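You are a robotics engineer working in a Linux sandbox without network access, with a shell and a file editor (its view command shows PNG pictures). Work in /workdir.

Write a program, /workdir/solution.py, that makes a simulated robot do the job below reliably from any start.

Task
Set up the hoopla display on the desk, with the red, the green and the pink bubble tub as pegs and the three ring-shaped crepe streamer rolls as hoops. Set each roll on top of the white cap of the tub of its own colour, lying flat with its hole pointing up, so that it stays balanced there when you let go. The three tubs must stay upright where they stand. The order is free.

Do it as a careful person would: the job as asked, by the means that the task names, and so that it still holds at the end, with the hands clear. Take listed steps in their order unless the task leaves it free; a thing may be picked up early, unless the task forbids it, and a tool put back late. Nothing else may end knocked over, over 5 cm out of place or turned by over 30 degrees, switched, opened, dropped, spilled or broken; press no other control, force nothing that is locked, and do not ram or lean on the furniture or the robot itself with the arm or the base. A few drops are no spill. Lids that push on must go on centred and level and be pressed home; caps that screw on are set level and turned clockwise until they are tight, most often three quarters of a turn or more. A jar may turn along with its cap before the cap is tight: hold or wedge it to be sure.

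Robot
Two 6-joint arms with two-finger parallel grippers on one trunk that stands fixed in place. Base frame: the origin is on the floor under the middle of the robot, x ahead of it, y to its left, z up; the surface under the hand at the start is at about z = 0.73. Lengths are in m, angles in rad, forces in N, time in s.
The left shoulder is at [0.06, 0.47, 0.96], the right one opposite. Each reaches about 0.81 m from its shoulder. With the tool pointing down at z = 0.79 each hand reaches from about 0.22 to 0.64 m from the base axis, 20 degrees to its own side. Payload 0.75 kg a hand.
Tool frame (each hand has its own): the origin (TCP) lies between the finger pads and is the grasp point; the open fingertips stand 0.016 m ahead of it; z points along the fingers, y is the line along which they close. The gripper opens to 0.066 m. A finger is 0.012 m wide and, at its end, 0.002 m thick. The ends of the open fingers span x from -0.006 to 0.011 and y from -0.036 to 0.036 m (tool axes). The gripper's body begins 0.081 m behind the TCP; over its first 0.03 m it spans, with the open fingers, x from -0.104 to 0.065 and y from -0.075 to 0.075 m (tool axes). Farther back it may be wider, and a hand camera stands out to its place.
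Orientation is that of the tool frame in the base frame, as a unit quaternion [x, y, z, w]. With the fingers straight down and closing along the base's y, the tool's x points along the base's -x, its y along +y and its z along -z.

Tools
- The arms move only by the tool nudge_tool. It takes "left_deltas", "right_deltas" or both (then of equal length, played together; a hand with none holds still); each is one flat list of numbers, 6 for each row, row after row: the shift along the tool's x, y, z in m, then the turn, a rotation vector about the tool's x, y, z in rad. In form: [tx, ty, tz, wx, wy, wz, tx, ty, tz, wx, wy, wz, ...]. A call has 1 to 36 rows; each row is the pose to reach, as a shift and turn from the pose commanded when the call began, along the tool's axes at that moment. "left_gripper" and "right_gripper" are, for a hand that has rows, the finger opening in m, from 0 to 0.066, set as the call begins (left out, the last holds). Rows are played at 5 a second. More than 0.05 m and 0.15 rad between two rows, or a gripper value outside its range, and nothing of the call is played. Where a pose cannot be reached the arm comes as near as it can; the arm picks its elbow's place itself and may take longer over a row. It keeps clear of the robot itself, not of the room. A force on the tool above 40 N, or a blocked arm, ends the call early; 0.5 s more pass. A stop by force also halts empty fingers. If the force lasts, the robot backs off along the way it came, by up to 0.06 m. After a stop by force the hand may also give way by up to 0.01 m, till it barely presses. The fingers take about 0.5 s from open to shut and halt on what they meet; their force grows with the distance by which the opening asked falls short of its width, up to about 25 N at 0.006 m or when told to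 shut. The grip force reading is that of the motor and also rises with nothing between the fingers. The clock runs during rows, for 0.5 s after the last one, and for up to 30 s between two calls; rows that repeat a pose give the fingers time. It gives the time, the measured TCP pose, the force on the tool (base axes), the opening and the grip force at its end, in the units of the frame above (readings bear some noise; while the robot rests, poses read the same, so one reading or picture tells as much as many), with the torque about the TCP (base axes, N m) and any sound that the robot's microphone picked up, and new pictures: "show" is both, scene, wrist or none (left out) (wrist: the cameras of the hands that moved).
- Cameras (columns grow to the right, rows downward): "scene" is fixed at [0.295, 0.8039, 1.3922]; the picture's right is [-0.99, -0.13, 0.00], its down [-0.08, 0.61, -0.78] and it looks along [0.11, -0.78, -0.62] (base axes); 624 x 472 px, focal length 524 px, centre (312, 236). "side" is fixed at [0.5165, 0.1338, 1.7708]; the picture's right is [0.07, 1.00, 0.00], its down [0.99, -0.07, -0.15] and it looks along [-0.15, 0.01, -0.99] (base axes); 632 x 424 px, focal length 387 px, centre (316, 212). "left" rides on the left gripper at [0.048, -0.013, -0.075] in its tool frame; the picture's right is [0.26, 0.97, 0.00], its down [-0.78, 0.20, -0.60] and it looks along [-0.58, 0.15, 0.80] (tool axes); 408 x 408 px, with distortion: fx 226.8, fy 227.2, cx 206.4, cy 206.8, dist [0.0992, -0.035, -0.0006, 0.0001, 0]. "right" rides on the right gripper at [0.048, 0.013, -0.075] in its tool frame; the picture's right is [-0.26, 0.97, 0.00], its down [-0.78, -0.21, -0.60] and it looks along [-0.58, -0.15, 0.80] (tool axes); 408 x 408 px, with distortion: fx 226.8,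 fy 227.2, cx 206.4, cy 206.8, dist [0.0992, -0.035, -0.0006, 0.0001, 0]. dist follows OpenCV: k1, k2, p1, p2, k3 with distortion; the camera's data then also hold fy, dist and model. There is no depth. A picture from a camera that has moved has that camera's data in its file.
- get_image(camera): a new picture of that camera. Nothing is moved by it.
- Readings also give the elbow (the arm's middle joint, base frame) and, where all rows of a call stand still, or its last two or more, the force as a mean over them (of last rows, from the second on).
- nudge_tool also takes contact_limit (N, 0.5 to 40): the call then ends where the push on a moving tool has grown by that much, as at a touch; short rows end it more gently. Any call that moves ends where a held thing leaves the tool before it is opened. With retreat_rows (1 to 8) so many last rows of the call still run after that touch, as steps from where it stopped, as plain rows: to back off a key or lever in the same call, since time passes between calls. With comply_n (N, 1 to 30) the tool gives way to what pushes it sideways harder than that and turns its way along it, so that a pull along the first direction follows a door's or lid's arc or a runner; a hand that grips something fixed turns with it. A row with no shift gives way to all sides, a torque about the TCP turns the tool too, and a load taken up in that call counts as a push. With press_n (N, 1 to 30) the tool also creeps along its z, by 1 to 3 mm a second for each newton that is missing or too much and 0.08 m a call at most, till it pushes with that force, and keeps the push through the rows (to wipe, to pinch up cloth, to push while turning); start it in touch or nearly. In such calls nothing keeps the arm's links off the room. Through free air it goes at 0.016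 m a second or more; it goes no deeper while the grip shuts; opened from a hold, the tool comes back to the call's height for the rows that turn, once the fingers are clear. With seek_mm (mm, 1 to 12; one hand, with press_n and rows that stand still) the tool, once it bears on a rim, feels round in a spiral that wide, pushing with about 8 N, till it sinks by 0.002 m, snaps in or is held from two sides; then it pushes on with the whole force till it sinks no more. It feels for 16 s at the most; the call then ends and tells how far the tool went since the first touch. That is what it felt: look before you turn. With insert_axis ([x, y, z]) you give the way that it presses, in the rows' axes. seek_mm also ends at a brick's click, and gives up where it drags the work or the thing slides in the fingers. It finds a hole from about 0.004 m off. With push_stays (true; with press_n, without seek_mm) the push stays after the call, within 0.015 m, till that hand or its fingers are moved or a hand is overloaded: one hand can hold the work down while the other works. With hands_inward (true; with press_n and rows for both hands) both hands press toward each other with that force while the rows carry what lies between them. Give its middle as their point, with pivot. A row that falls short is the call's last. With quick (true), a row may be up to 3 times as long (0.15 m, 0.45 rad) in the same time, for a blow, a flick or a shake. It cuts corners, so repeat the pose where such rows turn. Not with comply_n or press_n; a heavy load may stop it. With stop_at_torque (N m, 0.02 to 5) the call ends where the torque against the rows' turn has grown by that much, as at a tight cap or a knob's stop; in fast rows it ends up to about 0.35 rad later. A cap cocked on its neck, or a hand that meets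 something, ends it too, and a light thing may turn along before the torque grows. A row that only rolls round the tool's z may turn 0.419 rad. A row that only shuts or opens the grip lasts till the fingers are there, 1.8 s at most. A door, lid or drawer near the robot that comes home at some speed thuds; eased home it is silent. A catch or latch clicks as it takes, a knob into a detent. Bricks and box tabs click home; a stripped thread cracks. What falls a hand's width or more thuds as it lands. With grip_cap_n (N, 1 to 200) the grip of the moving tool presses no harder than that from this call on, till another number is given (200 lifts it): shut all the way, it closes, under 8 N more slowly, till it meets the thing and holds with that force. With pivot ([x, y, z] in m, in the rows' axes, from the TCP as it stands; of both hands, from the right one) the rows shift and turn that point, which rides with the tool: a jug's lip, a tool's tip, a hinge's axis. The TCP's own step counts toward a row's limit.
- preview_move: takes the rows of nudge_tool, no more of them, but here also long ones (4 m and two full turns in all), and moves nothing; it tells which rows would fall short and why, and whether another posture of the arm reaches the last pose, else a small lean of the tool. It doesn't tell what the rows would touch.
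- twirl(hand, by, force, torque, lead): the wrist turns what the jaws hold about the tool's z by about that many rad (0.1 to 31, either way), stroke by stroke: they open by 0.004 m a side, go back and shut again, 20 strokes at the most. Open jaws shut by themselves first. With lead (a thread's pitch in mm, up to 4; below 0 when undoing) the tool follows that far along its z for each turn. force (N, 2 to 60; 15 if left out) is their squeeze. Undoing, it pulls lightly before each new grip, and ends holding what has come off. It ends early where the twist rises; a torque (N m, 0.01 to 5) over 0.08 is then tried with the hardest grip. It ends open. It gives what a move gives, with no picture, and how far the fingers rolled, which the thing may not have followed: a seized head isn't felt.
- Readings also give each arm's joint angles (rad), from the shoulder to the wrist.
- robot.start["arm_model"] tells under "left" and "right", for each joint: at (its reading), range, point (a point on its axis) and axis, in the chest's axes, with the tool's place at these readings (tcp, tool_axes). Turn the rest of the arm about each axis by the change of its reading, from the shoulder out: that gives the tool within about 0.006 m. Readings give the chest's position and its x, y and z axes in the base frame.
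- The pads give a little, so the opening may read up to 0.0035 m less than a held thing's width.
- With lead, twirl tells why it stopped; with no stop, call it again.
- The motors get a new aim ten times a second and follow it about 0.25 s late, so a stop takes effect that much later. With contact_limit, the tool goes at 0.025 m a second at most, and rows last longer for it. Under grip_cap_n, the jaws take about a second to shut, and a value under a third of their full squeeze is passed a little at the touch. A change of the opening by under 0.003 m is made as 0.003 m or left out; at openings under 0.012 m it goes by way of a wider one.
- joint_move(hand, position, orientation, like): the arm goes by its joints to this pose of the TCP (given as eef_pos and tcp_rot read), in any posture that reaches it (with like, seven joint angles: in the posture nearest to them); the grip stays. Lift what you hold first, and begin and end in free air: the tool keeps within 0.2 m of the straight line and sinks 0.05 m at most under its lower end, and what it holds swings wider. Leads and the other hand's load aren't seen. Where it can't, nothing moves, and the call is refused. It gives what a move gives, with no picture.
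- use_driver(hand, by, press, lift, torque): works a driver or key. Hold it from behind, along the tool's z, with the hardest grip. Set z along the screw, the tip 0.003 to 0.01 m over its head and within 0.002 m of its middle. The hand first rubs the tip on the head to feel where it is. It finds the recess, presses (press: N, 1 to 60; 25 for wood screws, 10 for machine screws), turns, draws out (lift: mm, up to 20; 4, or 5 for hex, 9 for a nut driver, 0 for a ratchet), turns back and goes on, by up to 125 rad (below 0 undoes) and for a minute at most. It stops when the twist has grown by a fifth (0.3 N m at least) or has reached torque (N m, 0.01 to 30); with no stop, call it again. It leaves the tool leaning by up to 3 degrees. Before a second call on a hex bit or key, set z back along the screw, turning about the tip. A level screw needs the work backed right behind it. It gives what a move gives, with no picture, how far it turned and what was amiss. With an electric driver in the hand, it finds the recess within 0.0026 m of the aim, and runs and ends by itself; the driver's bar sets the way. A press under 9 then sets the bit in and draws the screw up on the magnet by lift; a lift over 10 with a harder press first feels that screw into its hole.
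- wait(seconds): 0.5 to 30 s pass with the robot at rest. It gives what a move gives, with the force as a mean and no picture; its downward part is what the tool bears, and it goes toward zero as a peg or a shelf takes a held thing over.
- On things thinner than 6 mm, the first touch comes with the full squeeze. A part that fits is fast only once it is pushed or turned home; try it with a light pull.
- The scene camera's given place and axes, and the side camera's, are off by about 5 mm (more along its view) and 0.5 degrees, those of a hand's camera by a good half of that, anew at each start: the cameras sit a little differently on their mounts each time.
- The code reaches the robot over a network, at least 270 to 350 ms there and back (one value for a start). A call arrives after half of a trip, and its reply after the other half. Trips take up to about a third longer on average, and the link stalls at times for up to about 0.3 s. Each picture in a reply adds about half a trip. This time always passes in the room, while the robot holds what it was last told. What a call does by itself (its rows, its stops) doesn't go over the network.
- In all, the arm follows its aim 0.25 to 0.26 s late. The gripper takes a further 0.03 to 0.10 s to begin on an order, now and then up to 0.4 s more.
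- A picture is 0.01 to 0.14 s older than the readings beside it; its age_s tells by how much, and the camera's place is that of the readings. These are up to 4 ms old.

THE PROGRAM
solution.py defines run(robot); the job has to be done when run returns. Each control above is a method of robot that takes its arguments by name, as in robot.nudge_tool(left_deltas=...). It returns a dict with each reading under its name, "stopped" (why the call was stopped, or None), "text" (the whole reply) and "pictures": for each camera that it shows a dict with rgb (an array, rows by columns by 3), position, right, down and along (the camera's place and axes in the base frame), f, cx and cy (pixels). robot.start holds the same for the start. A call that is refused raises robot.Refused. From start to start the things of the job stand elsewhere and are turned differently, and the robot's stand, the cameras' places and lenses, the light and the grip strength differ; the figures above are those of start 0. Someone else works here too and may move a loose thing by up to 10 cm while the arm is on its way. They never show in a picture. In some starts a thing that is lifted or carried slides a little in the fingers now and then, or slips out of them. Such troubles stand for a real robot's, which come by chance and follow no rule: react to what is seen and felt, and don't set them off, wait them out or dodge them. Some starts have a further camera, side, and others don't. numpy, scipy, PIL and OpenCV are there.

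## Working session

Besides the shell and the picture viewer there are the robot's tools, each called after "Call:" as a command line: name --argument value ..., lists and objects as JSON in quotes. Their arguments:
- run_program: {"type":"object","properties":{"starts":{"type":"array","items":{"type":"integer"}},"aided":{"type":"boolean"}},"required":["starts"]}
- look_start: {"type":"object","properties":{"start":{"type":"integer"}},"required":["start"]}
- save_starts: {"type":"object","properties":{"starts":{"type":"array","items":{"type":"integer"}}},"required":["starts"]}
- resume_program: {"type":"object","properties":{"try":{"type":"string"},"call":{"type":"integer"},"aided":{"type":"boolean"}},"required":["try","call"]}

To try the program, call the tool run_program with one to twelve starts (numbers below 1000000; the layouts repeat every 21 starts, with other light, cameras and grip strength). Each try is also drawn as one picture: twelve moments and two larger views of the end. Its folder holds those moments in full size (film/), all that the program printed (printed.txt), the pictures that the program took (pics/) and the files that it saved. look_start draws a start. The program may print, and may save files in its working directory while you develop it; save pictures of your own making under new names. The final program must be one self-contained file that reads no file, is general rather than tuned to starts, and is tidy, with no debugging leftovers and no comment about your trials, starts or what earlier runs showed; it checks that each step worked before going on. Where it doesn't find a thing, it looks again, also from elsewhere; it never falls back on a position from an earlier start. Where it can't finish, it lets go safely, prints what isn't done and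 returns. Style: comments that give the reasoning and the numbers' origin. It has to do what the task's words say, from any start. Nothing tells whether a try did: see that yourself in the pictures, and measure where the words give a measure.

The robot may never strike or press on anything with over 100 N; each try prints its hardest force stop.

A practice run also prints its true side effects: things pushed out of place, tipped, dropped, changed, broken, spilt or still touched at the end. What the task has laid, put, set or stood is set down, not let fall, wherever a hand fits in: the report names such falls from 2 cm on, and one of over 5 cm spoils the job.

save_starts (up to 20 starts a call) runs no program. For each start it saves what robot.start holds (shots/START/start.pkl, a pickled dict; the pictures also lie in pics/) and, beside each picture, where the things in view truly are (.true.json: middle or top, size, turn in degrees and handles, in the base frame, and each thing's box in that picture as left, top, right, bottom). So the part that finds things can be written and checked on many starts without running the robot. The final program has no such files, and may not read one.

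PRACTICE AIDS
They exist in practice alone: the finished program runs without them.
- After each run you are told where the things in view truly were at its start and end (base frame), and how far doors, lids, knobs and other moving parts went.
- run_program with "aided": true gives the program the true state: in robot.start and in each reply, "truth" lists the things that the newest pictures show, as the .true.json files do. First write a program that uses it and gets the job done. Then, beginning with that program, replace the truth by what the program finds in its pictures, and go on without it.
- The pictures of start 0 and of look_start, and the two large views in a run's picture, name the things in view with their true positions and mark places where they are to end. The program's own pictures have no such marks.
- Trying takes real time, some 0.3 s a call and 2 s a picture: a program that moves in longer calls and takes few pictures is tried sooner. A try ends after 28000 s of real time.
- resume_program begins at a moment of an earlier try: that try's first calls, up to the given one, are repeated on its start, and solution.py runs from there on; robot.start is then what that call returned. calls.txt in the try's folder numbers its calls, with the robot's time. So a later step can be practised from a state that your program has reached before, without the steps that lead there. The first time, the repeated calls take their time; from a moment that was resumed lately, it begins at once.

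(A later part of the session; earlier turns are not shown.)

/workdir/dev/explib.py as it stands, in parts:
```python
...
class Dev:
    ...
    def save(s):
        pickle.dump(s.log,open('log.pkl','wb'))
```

```bash
cd /workdir; ls runs/003_start0 runs/003_start0/pics; cut -c1-230 runs/003_start0/printed.txt; head -8 runs/003_start0/calls.txt | cut -c1-200
```

```text
runs/003_start0:
calls.txt
film
film.png
log.pkl
pics
printed.txt
solution.py

runs/003_start0/pics:
000_left.json
000_left.png
000_right.json
000_right.png
000_scene.json
000_scene.png
000_side.json
000_side.png
001_left.json
001_left.png
001_scene.json
001_scene.png
002_left.json
002_left.png
003_left.json
003_left.png
021_left.json
021_left.png
039_left.json
039_left.png
041_left.json
041_left.png
042_left.json
042_left.png
043_left.json
043_left.png
045_left.json
045_left.png
046_left.json
046_left.png
047_left.json
047_left.png
047_scene.json
047_scene.png
048_left.json
048_left.png
050_left.json
050_left.png
052_left.json
052_left.png
052_scene.json
052_scene.png
065_left.json
065_left.png
078_left.json
078_left.png
092_left.json
092_left.png
093_scene.json
093_scene.png
[{'name': 'crepe streamer roll', 'centre': [0.398, 0.245, 0.752], 'size': [0.064, 0.061, 0.044], 'yaw': 22.0, 'tilt': 0, 'foot_top_z': [0.73, 0.774]}, {'name': 'bubble tub', 'centre': [0.328, 0.385, 0.782], 'size': [0.036, 0.034, 
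  1 hover      t=2.1 cmd [-61.3153  -3.4153 169.0177   4.0645  -7.5884 587.316 ] got [-61.3792  -3.6792 163.0155] [  4.0604 -15.708  588.4404] p [0.3981 0.2447 0.92  ] F [1.0, -2.7, 5.5] op 0.0661 0.0 None
time: 2.1
left_eef_pos: [0.3981, 0.2447, 0.92]
left_tcp_rot: [0.29, 0.957, 0.0, 0.004]
left_wrist_force: [1.0, -2.7, 5.5]
left_ft_torque: [0.29, 0.34, 0.04]
left_opening: 0.0661
left_grasp_force: 0.0
left_joint angles: [0.59, 0.239, 0.0, 1.733, -0.002, 1.162, 0.002]
left_elbow: [0.167, 0.398, 1.2369]
right_eef_pos: [0.3467, -0.0713, 0.9619]
right_tcp_rot: [-0.001, 1.0, -0.005, -0.004]
right_wrist_force: [0.3, 0.7, 0.7]
right_ft_torque: [-0.03, 0.09, 0.02]
right_opening: 0.0661
right_grasp_force: 0.0
right_joint angles: [0.948, 0.497, 0.0, 1.185, 0.0, 1.473, 0.946]
right_elbow: [0.174, -0.311, 1.1951]
left joints allow a turn about the tool's z of: [2.967, -2.967]
chest position: [-0.0002, 0.0002, 0.9601]
chest axes: [[1.0, 0.0, 0.0], [0.0, 1.0, 0.0], [0.0, 0.0, 1.0]]
  2 hover2     t=4.0 cmd [ 0.8316  0.0177 75.9961  2.3157  7.6577 -1.1496] got [-0.3456  0.2078 78.0056] [0. 0. 0.] p [0.3991 0.2445 0.842 ] F [2.8, -1.2, 5.3] op 0.0661 0.1 None
  3 hover3     t=5.3 cmd [ 1.4069 -0.2597 27.9895  2.3157  7.6577 -1.1496] got [ 1.4567 -0.896  27.2876] [ 4.6402 15.3127  0.    ] p [0.3976 0.2445 0.8147] F [3.0, -2.3, 5.6] op 0.0661 0.0 None
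  4 small      t=6.8 cmd [0. 1. 0. 0. 0. 0.] got [0.2706 0.418  0.9011] [-0.008  -0.      1.9135] p [0.3976 0.245  0.8138] F [-1.0, -0.1, 5.4] op 0.0661 0.0 None
  5 small      t=8.0 cmd [0. 1. 0. 0. 0. 0.] got [0.276  0.4161 0.3012] [0. 0. 0.] p [0.3976 0.2455 0.8135] F [-0.4, -1.8, 4.7] op 0.0661 0.0 None
  6 small      t=9.3 cmd [0. 1. 0. 0. 0. 0.] got [0.2519 1.2754 0.099 ] [0. 0. 0.] p [0.3981 0.2467 0.8134] F [-2.3, 1.2, 3.4] op 0.0661 0.0 None
  7 small      t=10.5 cmd [0. 1. 0. 0. 0. 0.] got [ 0.03    0.9429 -0.002 ] [ 0.008   0.     -1.9135] p [0.3986 0.2475 0.8134] F [-3.1, -0.3, 3.5] op 0.0661 0.0 None
  8 small      t=11.7 cmd [0. 2. 0. 0. 0. 0.] got [0.1641 1.6927 0.3973] [-1.334   2.4941 -0.008 ] p [0.3994 0.249  0.813 ] F [-4.3, 1.0, 4.7] op 0.0661 0.0 None
  9 small      t=12.9 cmd [0. 2. 0. 0. 0. 0.] got [-0.0535  2.0801 -0.1026] [-0.01   -0.002   1.9135] p [0.4006 0.2507 0.8131] F [-5.3, 2.2, 2.4] op 0.0661 0.1 None
 10 small      t=14.2 cmd [ 0. -1.  0.  0.  0.  0.] got [-0.001   0.0001  0.1   ] [0. 0. 0.] p [0.4006 0.2507 0.813 ] F [-3.6, 2.1, 3.0] op 0.0661 0.0 None
 11 small      t=15.4 cmd [ 0. -1.  0.  0.  0.  0.] got [-0.001   0.0001  0.1   ] [0. 0. 0.] p [0.4006 0.2507 0.8129] F [-2.1, 1.4, 2.7] op 0.0661 0.1 None
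 12 small      t=16.7 cmd [ 0. -1.  0.  0.  0.  0.] got [ 0.1095 -0.1943  0.1013] [0. 0. 0.] p [0.4004 0.2506 0.8128] F [-1.6, 2.8, 2.0] op 0.0661 0.1 None
 13 small      t=17.9 cmd [ 0. -1.  0.  0.  0.  0.] got [ 0.0238 -1.2203  0.1015] [ 0.01    0.002  -1.9135] p [0.3997 0.2496 0.8127] F [-0.6, 1.5, 2.0] op 0.0661 0.1 None
 14 small      t=19.1 cmd [ 0. -2.  0.  0.  0.  0.] got [ 0.1378 -1.7751  0.0031] [0.58  1.914 0.002] p [0.3986 0.2482 0.8127] F [0.3, 1.3, 3.1] op 0.0661 0.0 None
 15 small      t=20.3 cmd [ 0. -2.  0.  0.  0.  0.] got [-0.0327 -2.7453  0.3039] [-0.012  -0.002   1.9135] p [0.3971 0.2459 0.8124] F [0.0, 0.1, 3.1] op 0.0661 0.0 None
 16 small      t=21.5 cmd [ 0. -2.  0.  0.  0.  0.] got [ 0.2159 -1.4702  0.2049] [0. 0. 0.] p [0.3961 0.2448 0.8122] F [-0.4, 0.6, 1.8] op 0.0661 0.0 None
 17 small      t=22.9 cmd [ 0. -2.  0.  0.  0.  0.] got [-0.0338 -2.0244  0.1028] [0. 0. 0.] p [0.395  0.2431 0.8121] F [0.8, -0.3, 1.3] op 0.0661 0.0 None
 18 small      t=24.1 cmd [0. 4. 0. 0. 0. 0.] got [ 0.1422  1.4696 -0.0006] [0.5817 1.9129 0.002 ] p [0.3957 0.2444 0.8121] F [-1.6, -0.2, 2.1] op 0.0661 0.0 None
 19 small      t=25.5 cmd [1. 0. 0. 0. 0. 0.] got [0.1359 0.0278 0.2019] [0. 0. 0.] p [0.3956 0.2445 0.8119] F [4.0, -2.4, 2.3] op 0.0661 0.1 None
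 20 small      t=26.7 cmd [1. 0. 0. 0. 0. 0.] got [1.3775 0.2756 0.7187] [-1.3312  2.4945 -0.012 ] p [0.3946 0.2455 0.8112] F [5.7, -4.3, 1.4] op 0.0661 0.0 None
 21 small      t=28.0 cmd [1. 0. 0. 0. 0. 0.] got [0.9039 0.1093 0.7149] [1.1633 3.8256 0.008 ] p [0.3939 0.2461 0.8105] F [5.6, -5.2, 1.9] op 0.0661 0.0 None
 22 small      t=29.3 cmd [1. 0. 0. 0. 0. 0.] got [ 1.3639 -0.0843  1.1281] [0. 0. 0.] p [0.3927 0.2468 0.8094] F [5.6, -4.8, 0.8] op 0.0661 0.1 None
 23 small      t=30.5 cmd [2. 0. 0. 0. 0. 0.] got [1.8043 0.2201 1.3365] [1.1632 3.8255 0.008 ] p [0.3913 0.248  0.8081] F [7.7, -6.4, 0.3] op 0.0661 0.0 None
 24 small      t=31.8 cmd [2. 0. 0. 0. 0. 0.] got [ 3.1402 -0.0844  2.0766] [-0.1679  6.3195 -0.012 ] p [0.3886 0.2497 0.8061] F [8.1, -6.4, -2.5] op 0.0661 0.1 None
 25 small      t=33.0 cmd [-1.  0.  0.  0.  0.  0.] got [0.1943 0.1105 0.0056] [0. 0. 0.] p [0.3885 0.2499 0.8061] F [5.1, -4.0, -2.2] op 0.0661 0.0 None
 26 small      t=34.2 cmd [-1.  0.  0.  0.  0.  0.] got [ 0.003  -0.0003 -0.1   ] [ 0.03    0.006  -1.9131] p [0.3885 0.2499 0.8062] F [1.2, -1.3, -2.7] op 0.0661 0.2 None
 27 small      t=35.4 cmd [-1.  0.  0.  0.  0.  0.] got [-0.3543 -0.0004 -0.2109] [0. 0. 0.] p [0.3888 0.2497 0.8064] F [-6.2, 2.9, -3.0] op 0.0661 0.1 None
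 28 small      t=36.6 cmd [-1.  0.  0.  0.  0.  0.] got [-1.0875  0.1371 -0.7339] [ 0.7539 -4.4073  0.018 ] p [0.3898 0.2492 0.8071] F [-7.2, 3.7, -2.1] op 0.0661 0.1 None
 29 small      t=37.8 cmd [-2.  0.  0.  0.  0.  0.] got [-3.2672  0.0483 -2.3861] [ 0.174  -6.3215  0.014 ] p [0.3926 0.2474 0.8094] F [-8.4, 5.0, -1.1] op 0.0661 0.0 None
 30 small      t=39.1 cmd [-2.  0.  0.  0.  0.  0.] got [-2.0541 -0.0596 -1.3405] [-1.16   -3.8279 -0.004 ] p [0.3943 0.2462 0.8107] F [-9.7, 6.8, 0.5] op 0.0661 0.1 None
 31 small      t=40.3 cmd [-2.  0.  0.  0.  0.  0.] got [-2.9695  0.1911 -1.6479] [ 0.174 -6.322  0.01 ] p [0.3969 0.2447 0.8123] F [-12.1, 7.7, 1.7] op 0.0661 0.0 None
 32 small      t=41.5 cmd [-2.  0.  0.  0.  0.  0.] got [-1.9147 -0.1653  0.0822] [0. 0. 0.] p [0.3984 0.2435 0.8122] F [-11.6, 7.6, 1.7] op 0.0661 0.0 None
 33 small      t=42.8 cmd [4. 0. 0. 0. 0. 0.] got [0.7728 0.084  0.4072] [-0.754   4.4081 -0.01  ] p [0.3978 0.244  0.8118] F [4.9, -3.1, 2.8] op 0.0661 0.0 None
 34 g30        t=44.7 cmd [0. 0. 0. 0. 0. 0.] got [0.3301 0.139  0.2043] [0. 0. 0.] p [0.3976 0.2443 0.8116] F [0.8, -0.7, 1.3] op 0.0301 0.1 None
 35 g0         t=46.5 cmd [0. 0. 0. 0. 0. 0.] got [0.2746 0.0558 0.2037] [0.58  1.914 0.002] p [0.3974 0.2445 0.8114] F [0.9, -1.1, 1.0] op 0.0 19.6 None
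 36 g66        t=48.4 cmd [0. 0. 0. 0. 0. 0.] got [1.5278 0.5306 1.623 ] [-1.2839  2.4837 -6.3353] p [0.3964 0.2458 0.8098] F [6.7, -3.0, 1.0] op 0.0659 0.1 None
 37 p30hi      t=50.6 cmd [  -0.2277    0.0992  -84.2186    0.0044 -541.9831    5.4193] got [  1.4502  -0.602  -77.1856] [   3.8448 -522.3722    9.2762] p [0.3961 0.2454 0.887 ] F [11.9, -8.9, -3.7] op 0.0659 0.0 None
 38 p30        t=52.3 cmd [ 59.5872   0.6468  18.5908  -4.731  -19.5974  -2.6483] got [53.7382  1.476  14.4392] [ -7.0973 -39.0554  -6.1852] p [0.3636 0.2689 0.8484] F [4.7, -4.0, 1.1] op 0.0659 0.1 None
 39 p30b       t=54.0 cmd [ 6.5954 -0.8913 33.9083  2.3754 19.4527  3.5596] got [ 9.184  -0.4926 31.3666] [ 2.0128 19.0466  2.2247] p [0.3703 0.2639 0.8168] F [-8.4, 4.9, 6.7] op 0.0659 0.1 None
 40 up         t=56.5 cmd [-102.6835   -0.482  -110.6716    0.3504    0.4071    1.3379] got [ -95.7533   -1.1971 -100.1236] [ 1.7753 23.4572  4.2704] p [0.397  0.2448 0.9514] F [0.8, -0.3, -9.5] op 0.0659 0.2 None
{'stopped': None, 'text': 'every row is in reach', 'every row is in reach': '', 'truth': [{'name': 'crepe streamer roll', 'centre': [0.346, 0.218, 0.752], 'size': [0.064, 0.061, 0.044], 'yaw': 25.0, 'tilt': 0, 'foot_top_z': [0.73,
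 41 tub        t=59.9 cmd [-212.1469  136.4206   77.1705 -113.1436 -109.873  -182.5402] got [-221.8711  134.7963   60.8693] [-101.62   -129.487  -180.1286] p [0.658  0.2321 1.0045] F [-23.4, 9.0, -5.4] op 0.0659 0.1 None
 42 tub2       t=62.0 cmd [ 33.5306   3.3674 123.3759 -13.3124  18.5251  -0.6335] got [ 35.1422   5.4579 125.6392] [-18.3799  26.5235  -6.4844] p [0.7018 0.2189 0.8822] F [-24.7, 9.8, 0.9] op 0.0659 0.1 None
 43 small      t=63.5 cmd [0. 1. 0. 0. 0. 0.] got [-0.5661 -0.2721  0.875 ] [0. 0. 0.] p [0.7026 0.2183 0.8818] F [-22.3, 7.8, 1.5] op 0.0659 0.0 None
 44 small      t=64.8 cmd [0. 1. 0. 0. 0. 0.] got [-0.2401 -0.0212  0.0438] [-0.8262 -2.5708 -1.4204] p [0.7028 0.2182 0.8819] F [-16.4, 6.5, 1.8] op 0.0659 0.1 None
 45 small      t=66.0 cmd [0. 2. 0. 0. 0. 0.] got [-0.0651  1.7446  0.0464] [0.5866 0.1081 1.8778] p [0.7035 0.2198 0.8819] F [-18.1, 6.3, 0.8] op 0.0659 0.1 None
 46 small      t=67.2 cmd [0. 2. 0. 0. 0. 0.] got [-0.3686  1.5946 -0.1074] [-0.3502 -1.8769  0.1081] p [0.7043 0.2212 0.8822] F [-27.2, 9.7, -1.0] op 0.0659 0.0 None
 47 small      t=68.5 cmd [ 0. -1.  0.  0.  0.  0.] got [-0.4009  0.1085 -0.0866] [0. 0. 0.] p [0.7046 0.2212 0.8825] F [-26.7, 9.7, -0.9] op 0.0659 0.0 None
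 48 small      t=69.8 cmd [ 0. -1.  0.  0.  0.  0.] got [0.0672 0.129  0.1971] [0. 0. 0.] p [0.7047 0.2213 0.8823] F [-4.6, 2.7, 1.6] op 0.0659 0.0 None
 49 small      t=71.0 cmd [ 0. -2.  0.  0.  0.  0.] got [ 0.0571 -0.0002  0.0821] [0. 0. 0.] p [0.7047 0.2213 0.8822] F [-11.8, 5.4, 0.6] op 0.0659 0.1 None
 50 small      t=72.2 cmd [ 0. -2.  0.  0.  0.  0.] got [-0.0181 -2.1896 -0.2352] [-0.5882 -0.108  -1.8767] p [0.7038 0.2193 0.8824] F [-25.5, 10.6, 1.1] op 0.0659 0.0 None
 51 small      t=73.4 cmd [ 0. -2.  0.  0.  0.  0.] got [-0.3401 -2.0104  0.1121] [-0.3481 -1.8764  0.108 ] p [0.7034 0.2173 0.8825] F [-13.4, 6.5, 0.8] op 0.0659 0.1 None
 52 small      t=74.6 cmd [ 0. -2.  0.  0.  0.  0.] got [-0.1946 -1.7305  0.1329] [0. 0. 0.] p [0.703  0.2156 0.8825] F [-18.9, 8.6, -0.7] op 0.0659 0.1 None
 53 small      t=75.8 cmd [0. 4. 0. 0. 0. 0.] got [-0.0017 -0.1869  0.1228] [0. 0. 0.] p [0.703  0.2154 0.8824] F [-1.2, -0.6, 2.1] op 0.0659 0.1 None
 54 small      t=77.2 cmd [1. 0. 0. 0. 0. 0.] got [1.65   0.7522 0.923 ] [1.2865 3.8614 1.6606] p [0.7025 0.2164 0.8807] F [10.9, -5.3, 4.0] op 0.0659 0.0 None
 55 small      t=78.4 cmd [1. 0. 0. 0. 0. 0.] got [4.6979 0.0336 3.5593] [-0.6921  9.027  -0.5461] p [0.7008 0.2171 0.8751] F [15.0, -6.6, 2.5] op 0.0659 0.1 None
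 56 small      t=79.6 cmd [2. 0. 0. 0. 0. 0.] got [ 3.8181 -0.1012  3.2096] [ 0.7     3.7601 -0.212 ] p [0.6995 0.2175 0.8703] F [18.4, -8.6, 1.9] op 0.0659 0.1 None
 57 small      t=80.8 cmd [2. 0. 0. 0. 0. 0.] got [7.2545 0.3284 5.3632] [-0.012   8.5558  1.6811] p [0.6968 0.2189 0.8618] F [24.1, -10.1, -0.1] op 0.0659 0.0 None
 58 small      t=82.1 cmd [-1.  0.  0.  0.  0.  0.] got [-0.0974  0.3162 -0.1747] [0. 0. 0.] p [0.6969 0.2192 0.862 ] F [5.7, -2.6, -3.4] op 0.0659 0.1 None
 59 small      t=83.4 cmd [-1.  0.  0.  0.  0.  0.] got [-3.6354  0.14   -2.8713] [ 1.1782 -4.1165 -0.358 ] p [0.6983 0.2188 0.8664] F [-13.8, 5.3, -4.0] op 0.0659 0.0 None
 60 small      t=84.6 cmd [-2.  0.  0.  0.  0.  0.] got [-8.3909  0.0428 -6.4243] [ -0.5879 -12.8873  -1.1118] p [0.7015 0.2176 0.8764] F [-22.0, 8.9, -1.7] op 0.0659 0.0 None
 61 small      t=85.9 cmd [-2.  0.  0.  0.  0.  0.] got [-4.4061  0.0187 -3.4052] [-1.5244 -6.3259 -1.2044] p [0.7031 0.217  0.8817] F [-27.3, 10.1, -1.5] op 0.0659 0.0 None
 62 small      t=87.1 cmd [-2.  0.  0.  0.  0.  0.] got [-3.1408  0.2965 -1.7139] [-0.108  -3.6431  2.0915] p [0.7047 0.2167 0.8849] F [-28.6, 12.0, -1.5] op 0.0659 0.1 None
 63 small      t=88.3 cmd [-2.  0.  0.  0.  0.  0.] got [-2.5324 -0.2544  1.0402] [0. 0. 0.] p [0.7071 0.2155 0.8855] F [-29.8, 12.7, -1.5] op 0.0659 0.1 None
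 64 small      t=89.5 cmd [4. 0. 0. 0. 0. 0.] got [10.1939  0.3697  8.1226] [ 0.7077 16.5341 -0.9715] p [0.7038 0.2172 0.873 ] F [17.1, -7.3, 1.6] op 0.0659 0.1 None
 65 small      t=90.9 cmd [0. 0. 1. 0. 0. 0.] got [0.4644 0.0208 0.2896] [0. 0. 0.] p [0.7036 0.2173 0.8725] F [0.4, 0.1, -0.3] op 0.0659 0.0 None
 66 small      t=92.2 cmd [0. 0. 1. 0. 0. 0.] got [-0.1333  0.0361 -0.0306] [0. 0. 0.] p [0.7037 0.2173 0.8726] F [5.1, -2.5, 0.5] op 0.0659 0.1 None
 67 small      t=93.5 cmd [0. 0. 2. 0. 0. 0.] got [-2.9022 -0.3115 -1.7805] [-1.87   -8.2018 -1.106 ] p [0.7049 0.2165 0.8757] F [-23.6, 8.8, -0.8] op 0.0659 0.0 None
 68 small      t=94.7 cmd [0. 0. 2. 0. 0. 0.] got [-3.1919  0.1121 -1.688 ] [ 0.9399 -6.5656  0.082 ] p [0.7065 0.216  0.8789] F [-27.5, 11.4, 0.0] op 0.0659 0.0 None
 69 small      t=96.0 cmd [ 0.  0. -1.  0.  0.  0.] got [-0.641   0.0863 -0.0404] [-0.3479 -1.8753  0.108 ] p [0.707  0.2159 0.8793] F [4.6, -1.9, 3.9] op 0.0659 0.2 None
 70 small      t=97.2 cmd [ 0.  0. -1.  0.  0.  0.] got [ 0.2486 -0.0363  0.1921] [0. 0. 0.] p [0.7069 0.2159 0.879 ] F [-4.1, 0.7, 1.1] op 0.0659 0.0 None
 71 small      t=98.5 cmd [ 0.  0. -2.  0.  0.  0.] got [ 4.24   -0.0346  2.5241] [ 0.3479 10.4255  1.5796] p [0.705  0.2166 0.8745] F [4.9, -2.7, 1.4] op 0.0659 0.1 None
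 72 small      t=99.6 cmd [ 0.  0. -2.  0.  0.  0.] got [3.5037 0.1629 1.964 ] [ 1.2945  8.0971 -0.7743] p [0.7034 0.2174 0.8709] F [19.0, -8.3, 0.8] op 0.0659 0.2 None
 73 small      t=100.8 cmd [ 0.  0. -2.  0.  0.  0.] got [ 3.3123 -0.205   1.9892] [-0.9365  6.5677 -0.0941] p [0.7018 0.2178 0.8674] F [23.7, -10.5, 0.2] op 0.0659 0.0 None
 74 small      t=102.1 cmd [ 0.  0. -2.  0.  0.  0.] got [ 5.6942 -0.0097  3.542 ] [ 0.01   12.783  -0.7563] p [0.6992 0.2188 0.8613] F [31.2, -11.9, -3.0] op 0.0659 0.1 None
 75 small      t=103.3 cmd [0. 0. 4. 0. 0. 0.] got [-4.4368  0.0112 -2.7303] [  0.3402 -10.8994   0.6544] p [0.7013 0.218  0.866 ] F [-12.7, 5.3, -3.9] op 0.0659 0.1 None
{'stopped': None, 'text': 'taken', 'taken': '', 'truth': [{'name': 'crepe streamer roll', 'centre': [0.346, 0.218, 0.752], 'size': [0.064, 0.061, 0.044], 'yaw': 25.0, 'tilt': 0, 'foot_top_z': [0.73, 0.774]}, {'name': 'bubble tub',
1 2.1 s nudge_tool
2 4.0 s nudge_tool
3 5.3 s nudge_tool
4 6.8 s nudge_tool
5 8.0 s nudge_tool
6 9.3 s nudge_tool
7 10.5 s nudge_tool
8 11.7 s nudge_tool
```

View /workdir/runs/003_start0/film.png

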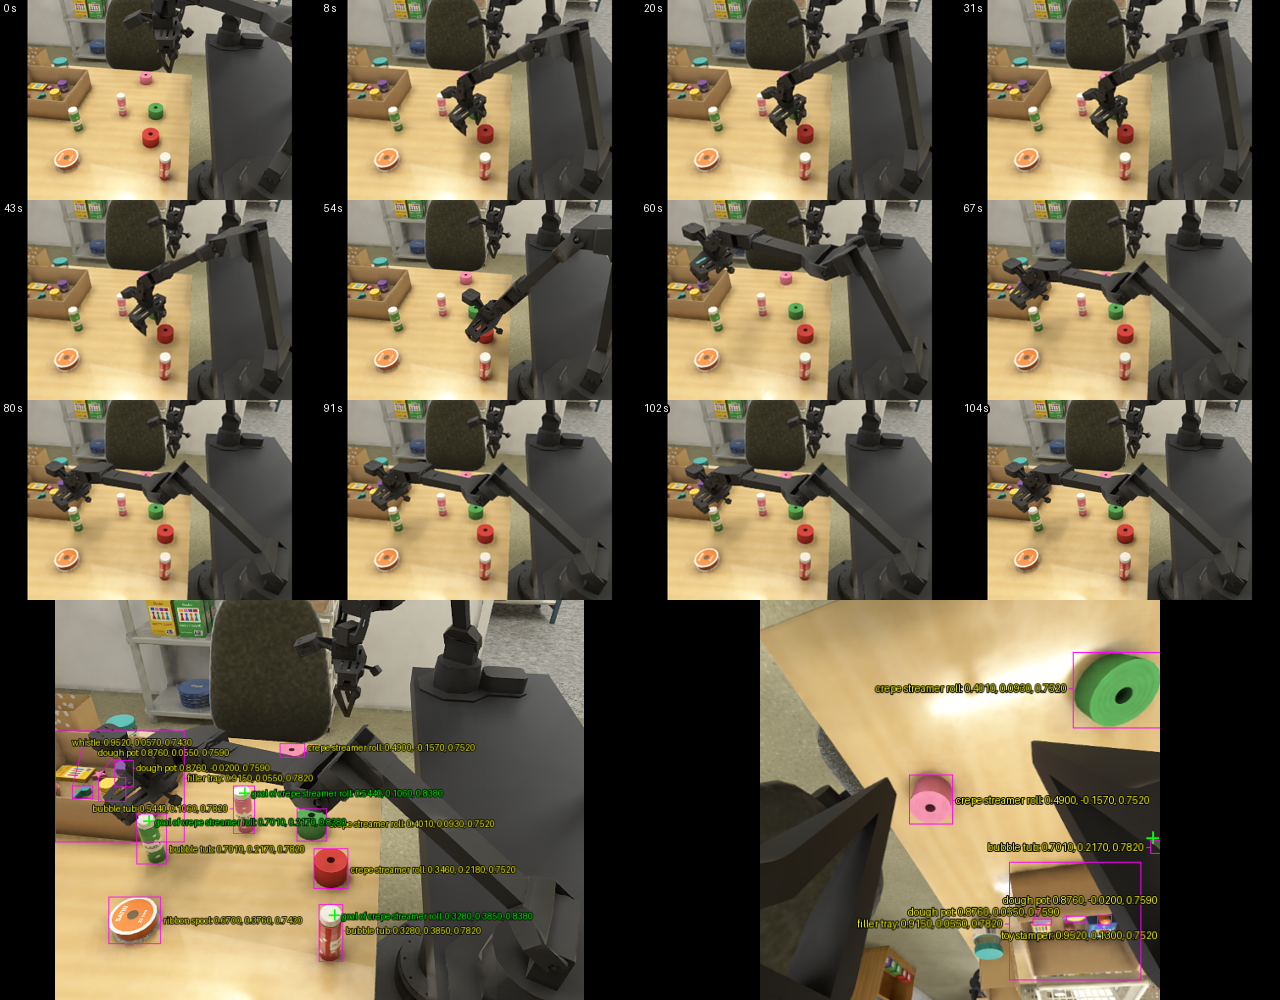

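```bash
cd /workdir; cat > dev/kin.py <<'E'
import numpy as np
from scipy.spatial.transform import Rotation as Rot
J=[0,1,3,4,5,6]
class Kin:
    def __init__(s,start,h):
        m=start['arm_model'][h];c=np.array(start['chest position'])
        s.at=np.array(m['at'])[J];s.P=np.array(m['point'])[J]+c;s.A=np.array(m['axis'])[J];s.A/=np.linalg.norm(s.A,axis=1)[:,None]
        s.p=np.array(m['tcp'])+c;s.R=Rot.from_matrix(np.array(m['tool_axes']).T).as_matrix()
    def fk(s,q,jac=False):
        R=np.eye(3);t=np.zeros(3);ax=[];pt=[]
        for i in range(6):
            ax.append(R@s.A[i]);pt.append(R@s.P[i]+t)
            Ri=Rot.from_rotvec(s.A[i]*(q[i]-s.at[i])).as_matrix()
            t=t+R@(s.P[i]-Ri@s.P[i]);R=R@Ri
        p=R@s.p+t
        if jac: return p,R@s.R,np.array([np.r_[np.cross(a,p-o),a] for a,o in zip(ax,pt)]).T
        return p,R@s.R
    def ik(s,p,R,q):
        q=q.copy()
        for _ in range(50):
            p0,R0,Jm=s.fk(q,True);e=np.r_[p-p0,Rot.from_matrix(R@R0.T).as_rotvec()]
            if np.abs(e).max()<1e-7:break
            q+=np.linalg.solve(Jm.T@Jm+1e-7*np.eye(6),Jm.T@e)*min(1,.2/np.abs(e).max())
        return q
E
cat > dev/an1.py <<'E'
import pickle,re,sys
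sys.path.insert(0,'/workdir/dev')
from kin import *
np.set_printoptions(precision=1,suppress=True,linewidth=200)
run=sys.argv[1]
log=pickle.load(open(run+'/log.pkl','rb'));st=log[0][1];h='left'
K=Kin(st,h)
cmds=[np.array(re.search(r'cmd \[(.*?)\]',l).group(1).split(),float)/1000 for l in open(run+'/printed.txt') if ' cmd [' in l]
p=np.array(st[h+'_eef_pos']);R=Rot.from_quat(st[h+'_tcp_rot']).as_matrix()
for (tag,r),d in zip(log[1:],cmds):
    p=p+R@d[:3];R=R@Rot.from_rotvec(d[3:]).as_matrix()
    q=np.array(r[h+'_joint angles'])[J]
    qc=K.ik(p,R,q)
    pm,Rm=K.fk(q)
    print(f'{tag:8s}',qc*1000,(q-qc)*1000,'fkerr',(pm-r[h+'_eef_pos'])*1000,'m-c',(r[h+'_eef_pos']-p)*1000)
E
python3 dev/an1.py runs/003_start0
python3 -c "
from PIL import Image
n=['001','002','003','041','042','046','047','050','052']
im=Image.new('RGB',(612*3,612*3))
for i,k in enumerate(n): im.paste(Image.open(f'runs/003_start0/pics/{k}_left.png').resize((612,612),Image.LANCZOS),((i%3)*612,(i//3)*612))
im.save('m.png')"
```

```text
hover    [ 587.5  251.6 1738.4   -0.  1152.6   -0.7] [  2.5 -12.6  -5.4  -2.    9.4   2.7] fkerr [-0.2 -0.5  0.6] m-c [ 0.1 -0.3  6. ]
hover2   [ 586.3  379.1 1831.2    2.8  939.9   -2.4] [  1.7 -11.1   1.8  -4.8  -5.9   2.4] fkerr [-0.2  0.   0.1] m-c [ 1.8 -1.   4. ]
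hover3   [ 585.9  436.4 1851.1    6.   870.3   -3.8] [ 2.1 -8.4 -4.1 -4.   3.7  1.8] fkerr [-0.2  0.2 -0.3] m-c [ 1.8 -1.6  4.7]
small    [ 583.5  436.4 1851.1    6.   870.3   -6.2] [ 2.5 -7.4 -4.1 -4.   3.7  1.2] fkerr [0.2 0.5 0.2] m-c [ 1.3 -1.9  3.8]
small    [ 581.   436.4 1851.1    5.9  870.4   -8.7] [ 5.  -7.4 -3.1 -3.9  3.6  1.7] fkerr [-0.2  0.2  0.2] m-c [ 0.7 -2.3  3.5]
small    [ 578.6  436.5 1851.     5.9  870.4  -11.1] [ 4.4 -7.5 -3.  -3.9  3.6  2.1] fkerr [0.  0.  0.3] m-c [ 0.7 -1.9  3.4]
small    [ 576.1  436.5 1851.     5.8  870.4  -13.5] [ 2.9 -7.5 -3.  -2.8  3.6  1.5] fkerr [0.3 0.5 0.3] m-c [ 0.6 -1.9  3.4]
small    [ 571.2  436.6 1850.9    5.7  870.4  -18.3] [ 4.8 -7.6 -2.9 -2.7  3.6  2.3] fkerr [ 0.2 -0.   0.7] m-c [ 0.3 -2.1  3. ]
small    [ 566.3  436.7 1850.8    5.6  870.5  -23.2] [ 4.7 -7.7 -2.8 -2.6  3.5  2.2] fkerr [ 0.1 -0.   0.6] m-c [ 0.4 -2.1  3.1]
small    [ 568.7  436.6 1850.9    5.6  870.4  -20.8] [ 2.3 -5.6 -2.9 -2.6  3.6 -0.2] fkerr [-0.2  0.1 -0.1] m-c [ 0.9 -1.2  3. ]
small    [ 571.2  436.6 1850.9    5.7  870.4  -18.3] [-0.2 -5.6 -2.9 -2.7  3.6 -2.7] fkerr [-0.2  0.1  0. ] m-c [ 1.5 -0.4  2.9]
small    [ 573.7  436.5 1851.     5.8  870.4  -15.9] [-2.7 -5.5 -3.  -2.8  3.6 -5.1] fkerr [0.  0.2 0.1] m-c [1.9 0.3 2.8]
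small    [ 576.1  436.5 1851.     5.8  870.4  -13.5] [-2.1 -5.5 -3.  -2.8  3.6 -3.5] fkerr [0.1 0.2 0.2] m-c [1.7 0.2 2.7]
small    [ 581.   436.4 1851.1    5.9  870.4   -8.7] [-2.  -5.4 -3.1 -2.9  3.6 -3.3] fkerr [ 0.1 -0.1  0.2] m-c [1.7 0.4 2.7]
small    [ 585.9  436.4 1851.1    6.   870.3   -3.8] [-0.9 -5.4 -3.1 -3.   3.7 -3.2] fkerr [0.2 0.2 0.5] m-c [ 1.3 -0.2  2.4]
small    [ 590.9  436.4 1851.     6.1  870.4    1. ] [-2.9 -5.4 -3.  -3.1  3.6 -4. ] fkerr [0.6 0.3 0.7] m-c [1.4 0.4 2.2]
small    [ 595.8  436.4 1851.     6.2  870.4    5.9] [-2.8 -3.4 -3.  -3.2  3.6 -3.9] fkerr [0.3 0.5 0. ] m-c [1.4 0.3 2.1]
small    [ 585.9  436.4 1851.1    6.   870.3   -3.8] [ 4.1 -3.4 -1.1 -3.   3.7  1.8] fkerr [-0.4  0.6 -0.4] m-c [-0.1 -1.7  2.1]
small    [ 585.9  433.9 1855.5    6.   868.4   -3.8] [ 4.1 -0.9 -5.5 -3.   5.6  1.8] fkerr [-0.3  0.5 -0.2] m-c [ 0.6 -2.2  1.9]
small    [ 586.   431.4 1859.9    6.   866.5   -3.8] [ 4.   1.6 -5.9 -3.   7.5  0.8] fkerr [-0.6  0.4 -0.4] m-c [ 0.5 -1.7  1.1]
small    [ 586.   428.9 1864.4    6.   864.6   -3.8] [ 4.   4.1 -9.4 -3.   9.4  0.8] fkerr [-0.2  0.   0. ] m-c [ 0.6 -1.7  0.4]
small    [ 586.   426.4 1868.8    6.1  862.7   -3.9] [ 4.   6.6 -7.8 -3.1  8.3  0.9] fkerr [-0.5  0.3 -0.2] m-c [ 0.2 -1.5 -0.7]
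small    [ 586.   421.4 1877.6    6.1  858.8   -3.9] [  4.   11.6 -11.6  -3.1   8.2   0.9] fkerr [-0.1 -0.2 -0. ] m-c [ 0.5 -1.4 -2. ]
small    [ 586.   416.5 1886.3    6.1  855.1   -3.9] [  2.   16.5 -10.3  -3.1   8.9   0.9] fkerr [ 0.2  0.6 -0.2] m-c [-0.5 -0.8 -4. ]
small    [ 586.   418.9 1881.9    6.1  856.9   -3.9] [ 2.  12.1 -3.9 -3.1  7.1  0.9] fkerr [-0.1  0.7  0.2] m-c [-1.5 -0.1 -4. ]
small    [ 586.   421.4 1877.6    6.1  858.8   -3.9] [ 2.   9.6  0.4 -3.1  5.2  0.9] fkerr [-0.1  0.7  0.1] m-c [-2.3  0.5 -3.9]
small    [ 586.   423.9 1873.2    6.1  860.7   -3.9] [ 2.   7.1  2.8 -3.1  3.3  0.9] fkerr [0.2 0.5 0.3] m-c [-2.8  0.8 -3.7]
small    [ 586.   426.4 1868.8    6.1  862.7   -3.9] [ 2.   4.6  5.2 -3.1  1.3  0.9] fkerr [-0.1  0.5  0. ] m-c [-2.7  0.9 -3. ]
small    [ 586.   431.4 1859.9    6.   866.5   -3.8] [ 2.  -0.4  4.1 -3.   0.5  0.8] fkerr [-0.1  0.4 -0.1] m-c [-1.5  0.2 -0.7]
small    [ 585.9  436.4 1851.1    6.   870.3   -3.8] [ 2.1 -5.4  5.9 -3.  -1.3  0.8] fkerr [0.2 0.3 0.2] m-c [-1.5  0.1  0.7]
small    [ 585.9  441.4 1842.2    6.   874.2   -3.8] [ 2.1 -8.4  4.8 -3.  -0.2  0.8] fkerr [-0.2  0.3  0. ] m-c [-0.6 -0.3  2.3]
small    [ 585.9  446.5 1833.2    6.   878.1   -3.8] [ 2.1 -8.5  4.8 -3.  -0.1  0.8] fkerr [0.  0.4 0.1] m-c [-0.7 -0.4  2.2]
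small    [ 585.9  436.4 1851.1    6.   870.3   -3.8] [  2.1   1.6 -11.1  -3.    7.7   0.8] fkerr [-0.   0.3  0.1] m-c [ 2.  -2.1  1.8]
g30      [ 585.9  436.4 1851.1    6.   870.3   -3.8] [  2.1   1.6 -10.1  -3.    7.7   0.8] fkerr [-0.2  0.3  0.1] m-c [ 1.8 -1.8  1.6]
g0       [ 585.9  436.4 1851.1    6.   870.3   -3.8] [  2.1   1.6 -10.1  -3.    7.7   0.8] fkerr [0.  0.1 0.3] m-c [ 1.6 -1.6  1.4]
g66      [ 585.9  436.4 1851.1    6.   870.3   -3.8] [ 0.1  1.6 -4.1 -3.   3.7  3.8] fkerr [0.2 0.3 0.5] m-c [ 0.6 -0.3 -0.2]
p30hi    [ 584.1   45.  2212.4   16.4  358.4  -19.8] [ 3.9 20.  -2.4 -6.4  6.6  5.8] fkerr [-0.8  0.3 -0.7] m-c [-1.2 -0.3 -7.2]
p30      [ 584.9   55.5 2428.5    6.1  112.3   -7.1] [ 0.1  2.5 -5.5 -8.1  7.7 10.1] fkerr [-0.4  0.4 -0.3] m-c [ 1.  -0.6  0.2]
p30b     [ 586.5  193.3 2390.8   69.2   31.6  -72.4] [ -0.5 -10.3   7.2 -76.2   5.4  79.4] fkerr [0.  0.2 0.5] m-c [-1.7  1.7  1. ]
up       [ 587.8  -75.9 2087.2    3.4  604.8   -6.2] [ 0.2 19.9 12.8 -0.4 -4.8  1.2] fkerr [-0.3  0.4 -0.6] m-c [ -2.4   1.4 -11.7]
tub      [374.7 638.8 938.1   7.4 929.6  -3.1] [ 0.3 -3.8  0.9  8.6  9.4 -8.9] fkerr [-0.4  0.  -0.6] m-c [-1.9 -0.8  1.6]
tub2     [374.9 949.6 753.9 -10.2 821.6   9.1] [ 0.1 -0.6 -1.9  3.2 16.4 -0.1] fkerr [-0.2 -0.2  0.8] m-c [-2.1  0.6 -1.5]
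small    [373.1 949.5 754.   -8.8 821.6   6.7] [ 1.9  3.5 -7.   1.8 16.4  2.3] fkerr [-0.3  0.1  0.5] m-c [-1.7 -1.  -1.9]
small    [371.4 949.5 754.   -7.4 821.5   4.4] [ 3.6  5.5 -9.   0.4 16.5  4.6] fkerr [-0.3  0.1 -0.1] m-c [-1.9 -2.  -1.8]
small    [367.9 949.5 754.   -4.7 821.5  -0.3] [ 4.1  5.5 -9.   1.7 14.5  3.3] fkerr [-0.1 -0.2  0.1] m-c [-1.9 -2.3 -1.8]
small    [364.4 949.5 754.   -1.9 821.6  -5. ] [  3.6   5.5 -10.   -0.1  14.4   3. ] fkerr [0.2 0.7 0.2] m-c [-1.8 -2.7 -1.6]
small    [366.2 949.5 754.   -3.3 821.5  -2.7] [  1.8   5.5 -12.    1.3  14.5   0.7] fkerr [0.3 0.6 0.7] m-c [-1.1 -1.8 -1.2]
small    [367.9 949.5 754.   -4.7 821.5  -0.3] [  0.1   6.5 -12.    2.7  14.5  -1.7] fkerr [0.1 0.5 0.2] m-c [-0.7 -0.8 -1.4]
small    [371.4 949.5 754.   -7.4 821.5   4.4] [ -3.4   6.5 -12.    5.4  14.5  -4.4] fkerr [0.1 0.5 0.3] m-c [ 0.   1.1 -1.5]
small    [374.9 949.6 753.9 -10.2 821.6   9.1] [ -2.9   6.4 -11.9   5.2  14.4  -4.1] fkerr [0.2 0.4 0.1] m-c [-0.1  1.  -1.3]
small    [378.3 949.7 753.7 -12.9 821.7  13.8] [ -3.3   6.3 -13.7   3.9  16.3  -3.8] fkerr [0.1 1.  0.6] m-c [ 0.2  0.8 -1.2]
small    [381.8 949.8 753.5 -15.6 821.9  18.4] [ -2.8   8.2 -13.5   5.6  16.1  -2.4] fkerr [-0.6  0.3 -0.8] m-c [ 0.5  1.  -1.2]
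small    [374.9 949.6 753.9 -10.2 821.6   9.1] [  4.1   8.4 -15.9   0.2  16.4   4.9] fkerr [-0.2  0.3  0.2] m-c [-0.9 -2.9 -1.3]
small    [374.9 945.1 764.5 -10.2 815.5   9.1] [  4.1  12.9 -22.5   1.2  22.5   2.9] fkerr [-0.5 -0.5  0.2] m-c [-0.7 -2.2 -2.4]
small    [374.9 940.7 774.9 -10.3 809.4   9.2] [  2.1  17.3 -17.9   1.3  19.6   2.8] fkerr [0.2 0.6 0.7] m-c [-1.6 -1.8 -7.5]
small    [374.9 932.3 795.2 -10.4 797.6   9.4] [  2.1  27.7 -24.2   1.4  22.4   2.6] fkerr [-0.   0.8 -0.6] m-c [ -1.4  -2.  -11.1]
small    [374.9 924.1 814.8 -10.5 786.1   9.6] [  2.1  35.9 -20.8   1.5  19.9   2.4] fkerr [0.2 0.4 0.1] m-c [ -2.6  -1.2 -18.5]
small    [374.9 928.2 805.1 -10.5 791.9   9.5] [ 2.1 29.8 -9.1  3.5 14.1  0.5] fkerr [-0.3 -0.1  0.5] m-c [ -3.2  -0.6 -18.8]
small    [374.9 932.3 795.2 -10.4 797.6   9.4] [  2.1  25.7 -11.2   3.4  14.4   0.6] fkerr [-0.2 -0.3  0.3] m-c [ -2.6  -0.7 -15. ]
small    [374.9 940.7 774.9 -10.3 809.4   9.2] [  2.1  15.3 -17.9   3.3  17.6   0.8] fkerr [-0.2 -0.3  1. ] m-c [-0.9 -1.3 -6.2]
small    [374.9 949.6 753.9 -10.2 821.6   9.1] [  2.1   6.4 -11.9   3.2  14.4   0.9] fkerr [-0.3 -0.3  0.8] m-c [-0.8 -1.3 -2. ]
small    [374.9 958.8 732.1 -10.  834.2   8.9] [ 0.1  1.2 -6.1  3.  10.8  1.1] fkerr [-0.   0.8  0.4] m-c [-0.8 -1.1  0. ]
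small    [374.8 968.5 709.4  -9.9 847.2   8.7] [  0.2   8.5 -20.4   2.9  16.8   1.3] fkerr [0.2 1.  1.1] m-c [ 0.1 -1.7 -0.5]
small    [374.9 949.6 753.9 -10.2 821.6   9.1] [  0.1  31.4 -32.9   3.2  24.4   0.9] fkerr [ 0.1  0.6 -0.3] m-c [ -0.1  -1.1 -10.7]
small    [374.8 953.8 748.5 -10.1 822.8   9. ] [  0.2  25.2 -25.5   3.1  22.2   1. ] fkerr [0.2 0.5 0.9] m-c [ -0.9  -0.8 -10.4]
small    [374.8 958.  743.  -10.1 824.1   9. ] [  0.2  21.  -20.    3.1  20.9   1. ] fkerr [0.1 0.5 0.8] m-c [-1.3 -0.6 -9.5]
small    [374.8 966.7 731.7 -10.1 826.7   8.9] [  0.2  12.3 -14.7   3.1  18.3   1.1] fkerr [0.  0.9 0.2] m-c [-1.2 -1.  -4.8]
small    [374.8 975.4 720.2 -10.  829.5   8.8] [  0.2   5.6 -11.2   3.   15.5   1.2] fkerr [-0.2  0.9 -1.1] m-c [-0.7 -1.1  0.1]
small    [374.8 971.  726.  -10.1 828.1   8.9] [  0.2  10.  -21.    3.1  16.9   1.1] fkerr [0.  0.7 0.1] m-c [ 0.4 -1.4 -0.3]
small    [374.8 966.7 731.7 -10.1 826.7   8.9] [  0.2  14.3 -26.7   3.1  18.3   1.1] fkerr [0.1 0.7 0.4] m-c [ 0.8 -1.6 -1.5]
small    [374.8 958.  743.  -10.1 824.1   9. ] [  0.2  25.  -27.    3.1  20.9   1. ] fkerr [-0.2  0.8 -1. ] m-c [-0.  -1.3 -7.6]
small    [374.9 949.6 753.9 -10.2 821.6   9.1] [  0.1  33.4 -29.9   3.2  23.4   0.9] fkerr [-0.1  0.6 -0.7] m-c [ -0.5  -0.9 -12.8]
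small    [374.9 941.2 764.6 -10.2 819.3   9.1] [  0.1  41.8 -31.6   3.2  23.7   0.9] fkerr [ 0.   0.8 -0.6] m-c [ -1.1  -1.  -18. ]
small    [374.9 933.  775.  -10.3 817.1   9.2] [  0.1  50.  -26.    3.3  22.9   0.8] fkerr [-0.1  0.9 -0.7] m-c [ -2.6  -0.4 -25.7]
small    [374.9 949.6 753.9 -10.2 821.6   9.1] [  0.1  31.4 -13.9   3.2  16.4   0.9] fkerr [ 0.1  0.8 -0.1] m-c [ -2.6  -0.3 -17.7]
```

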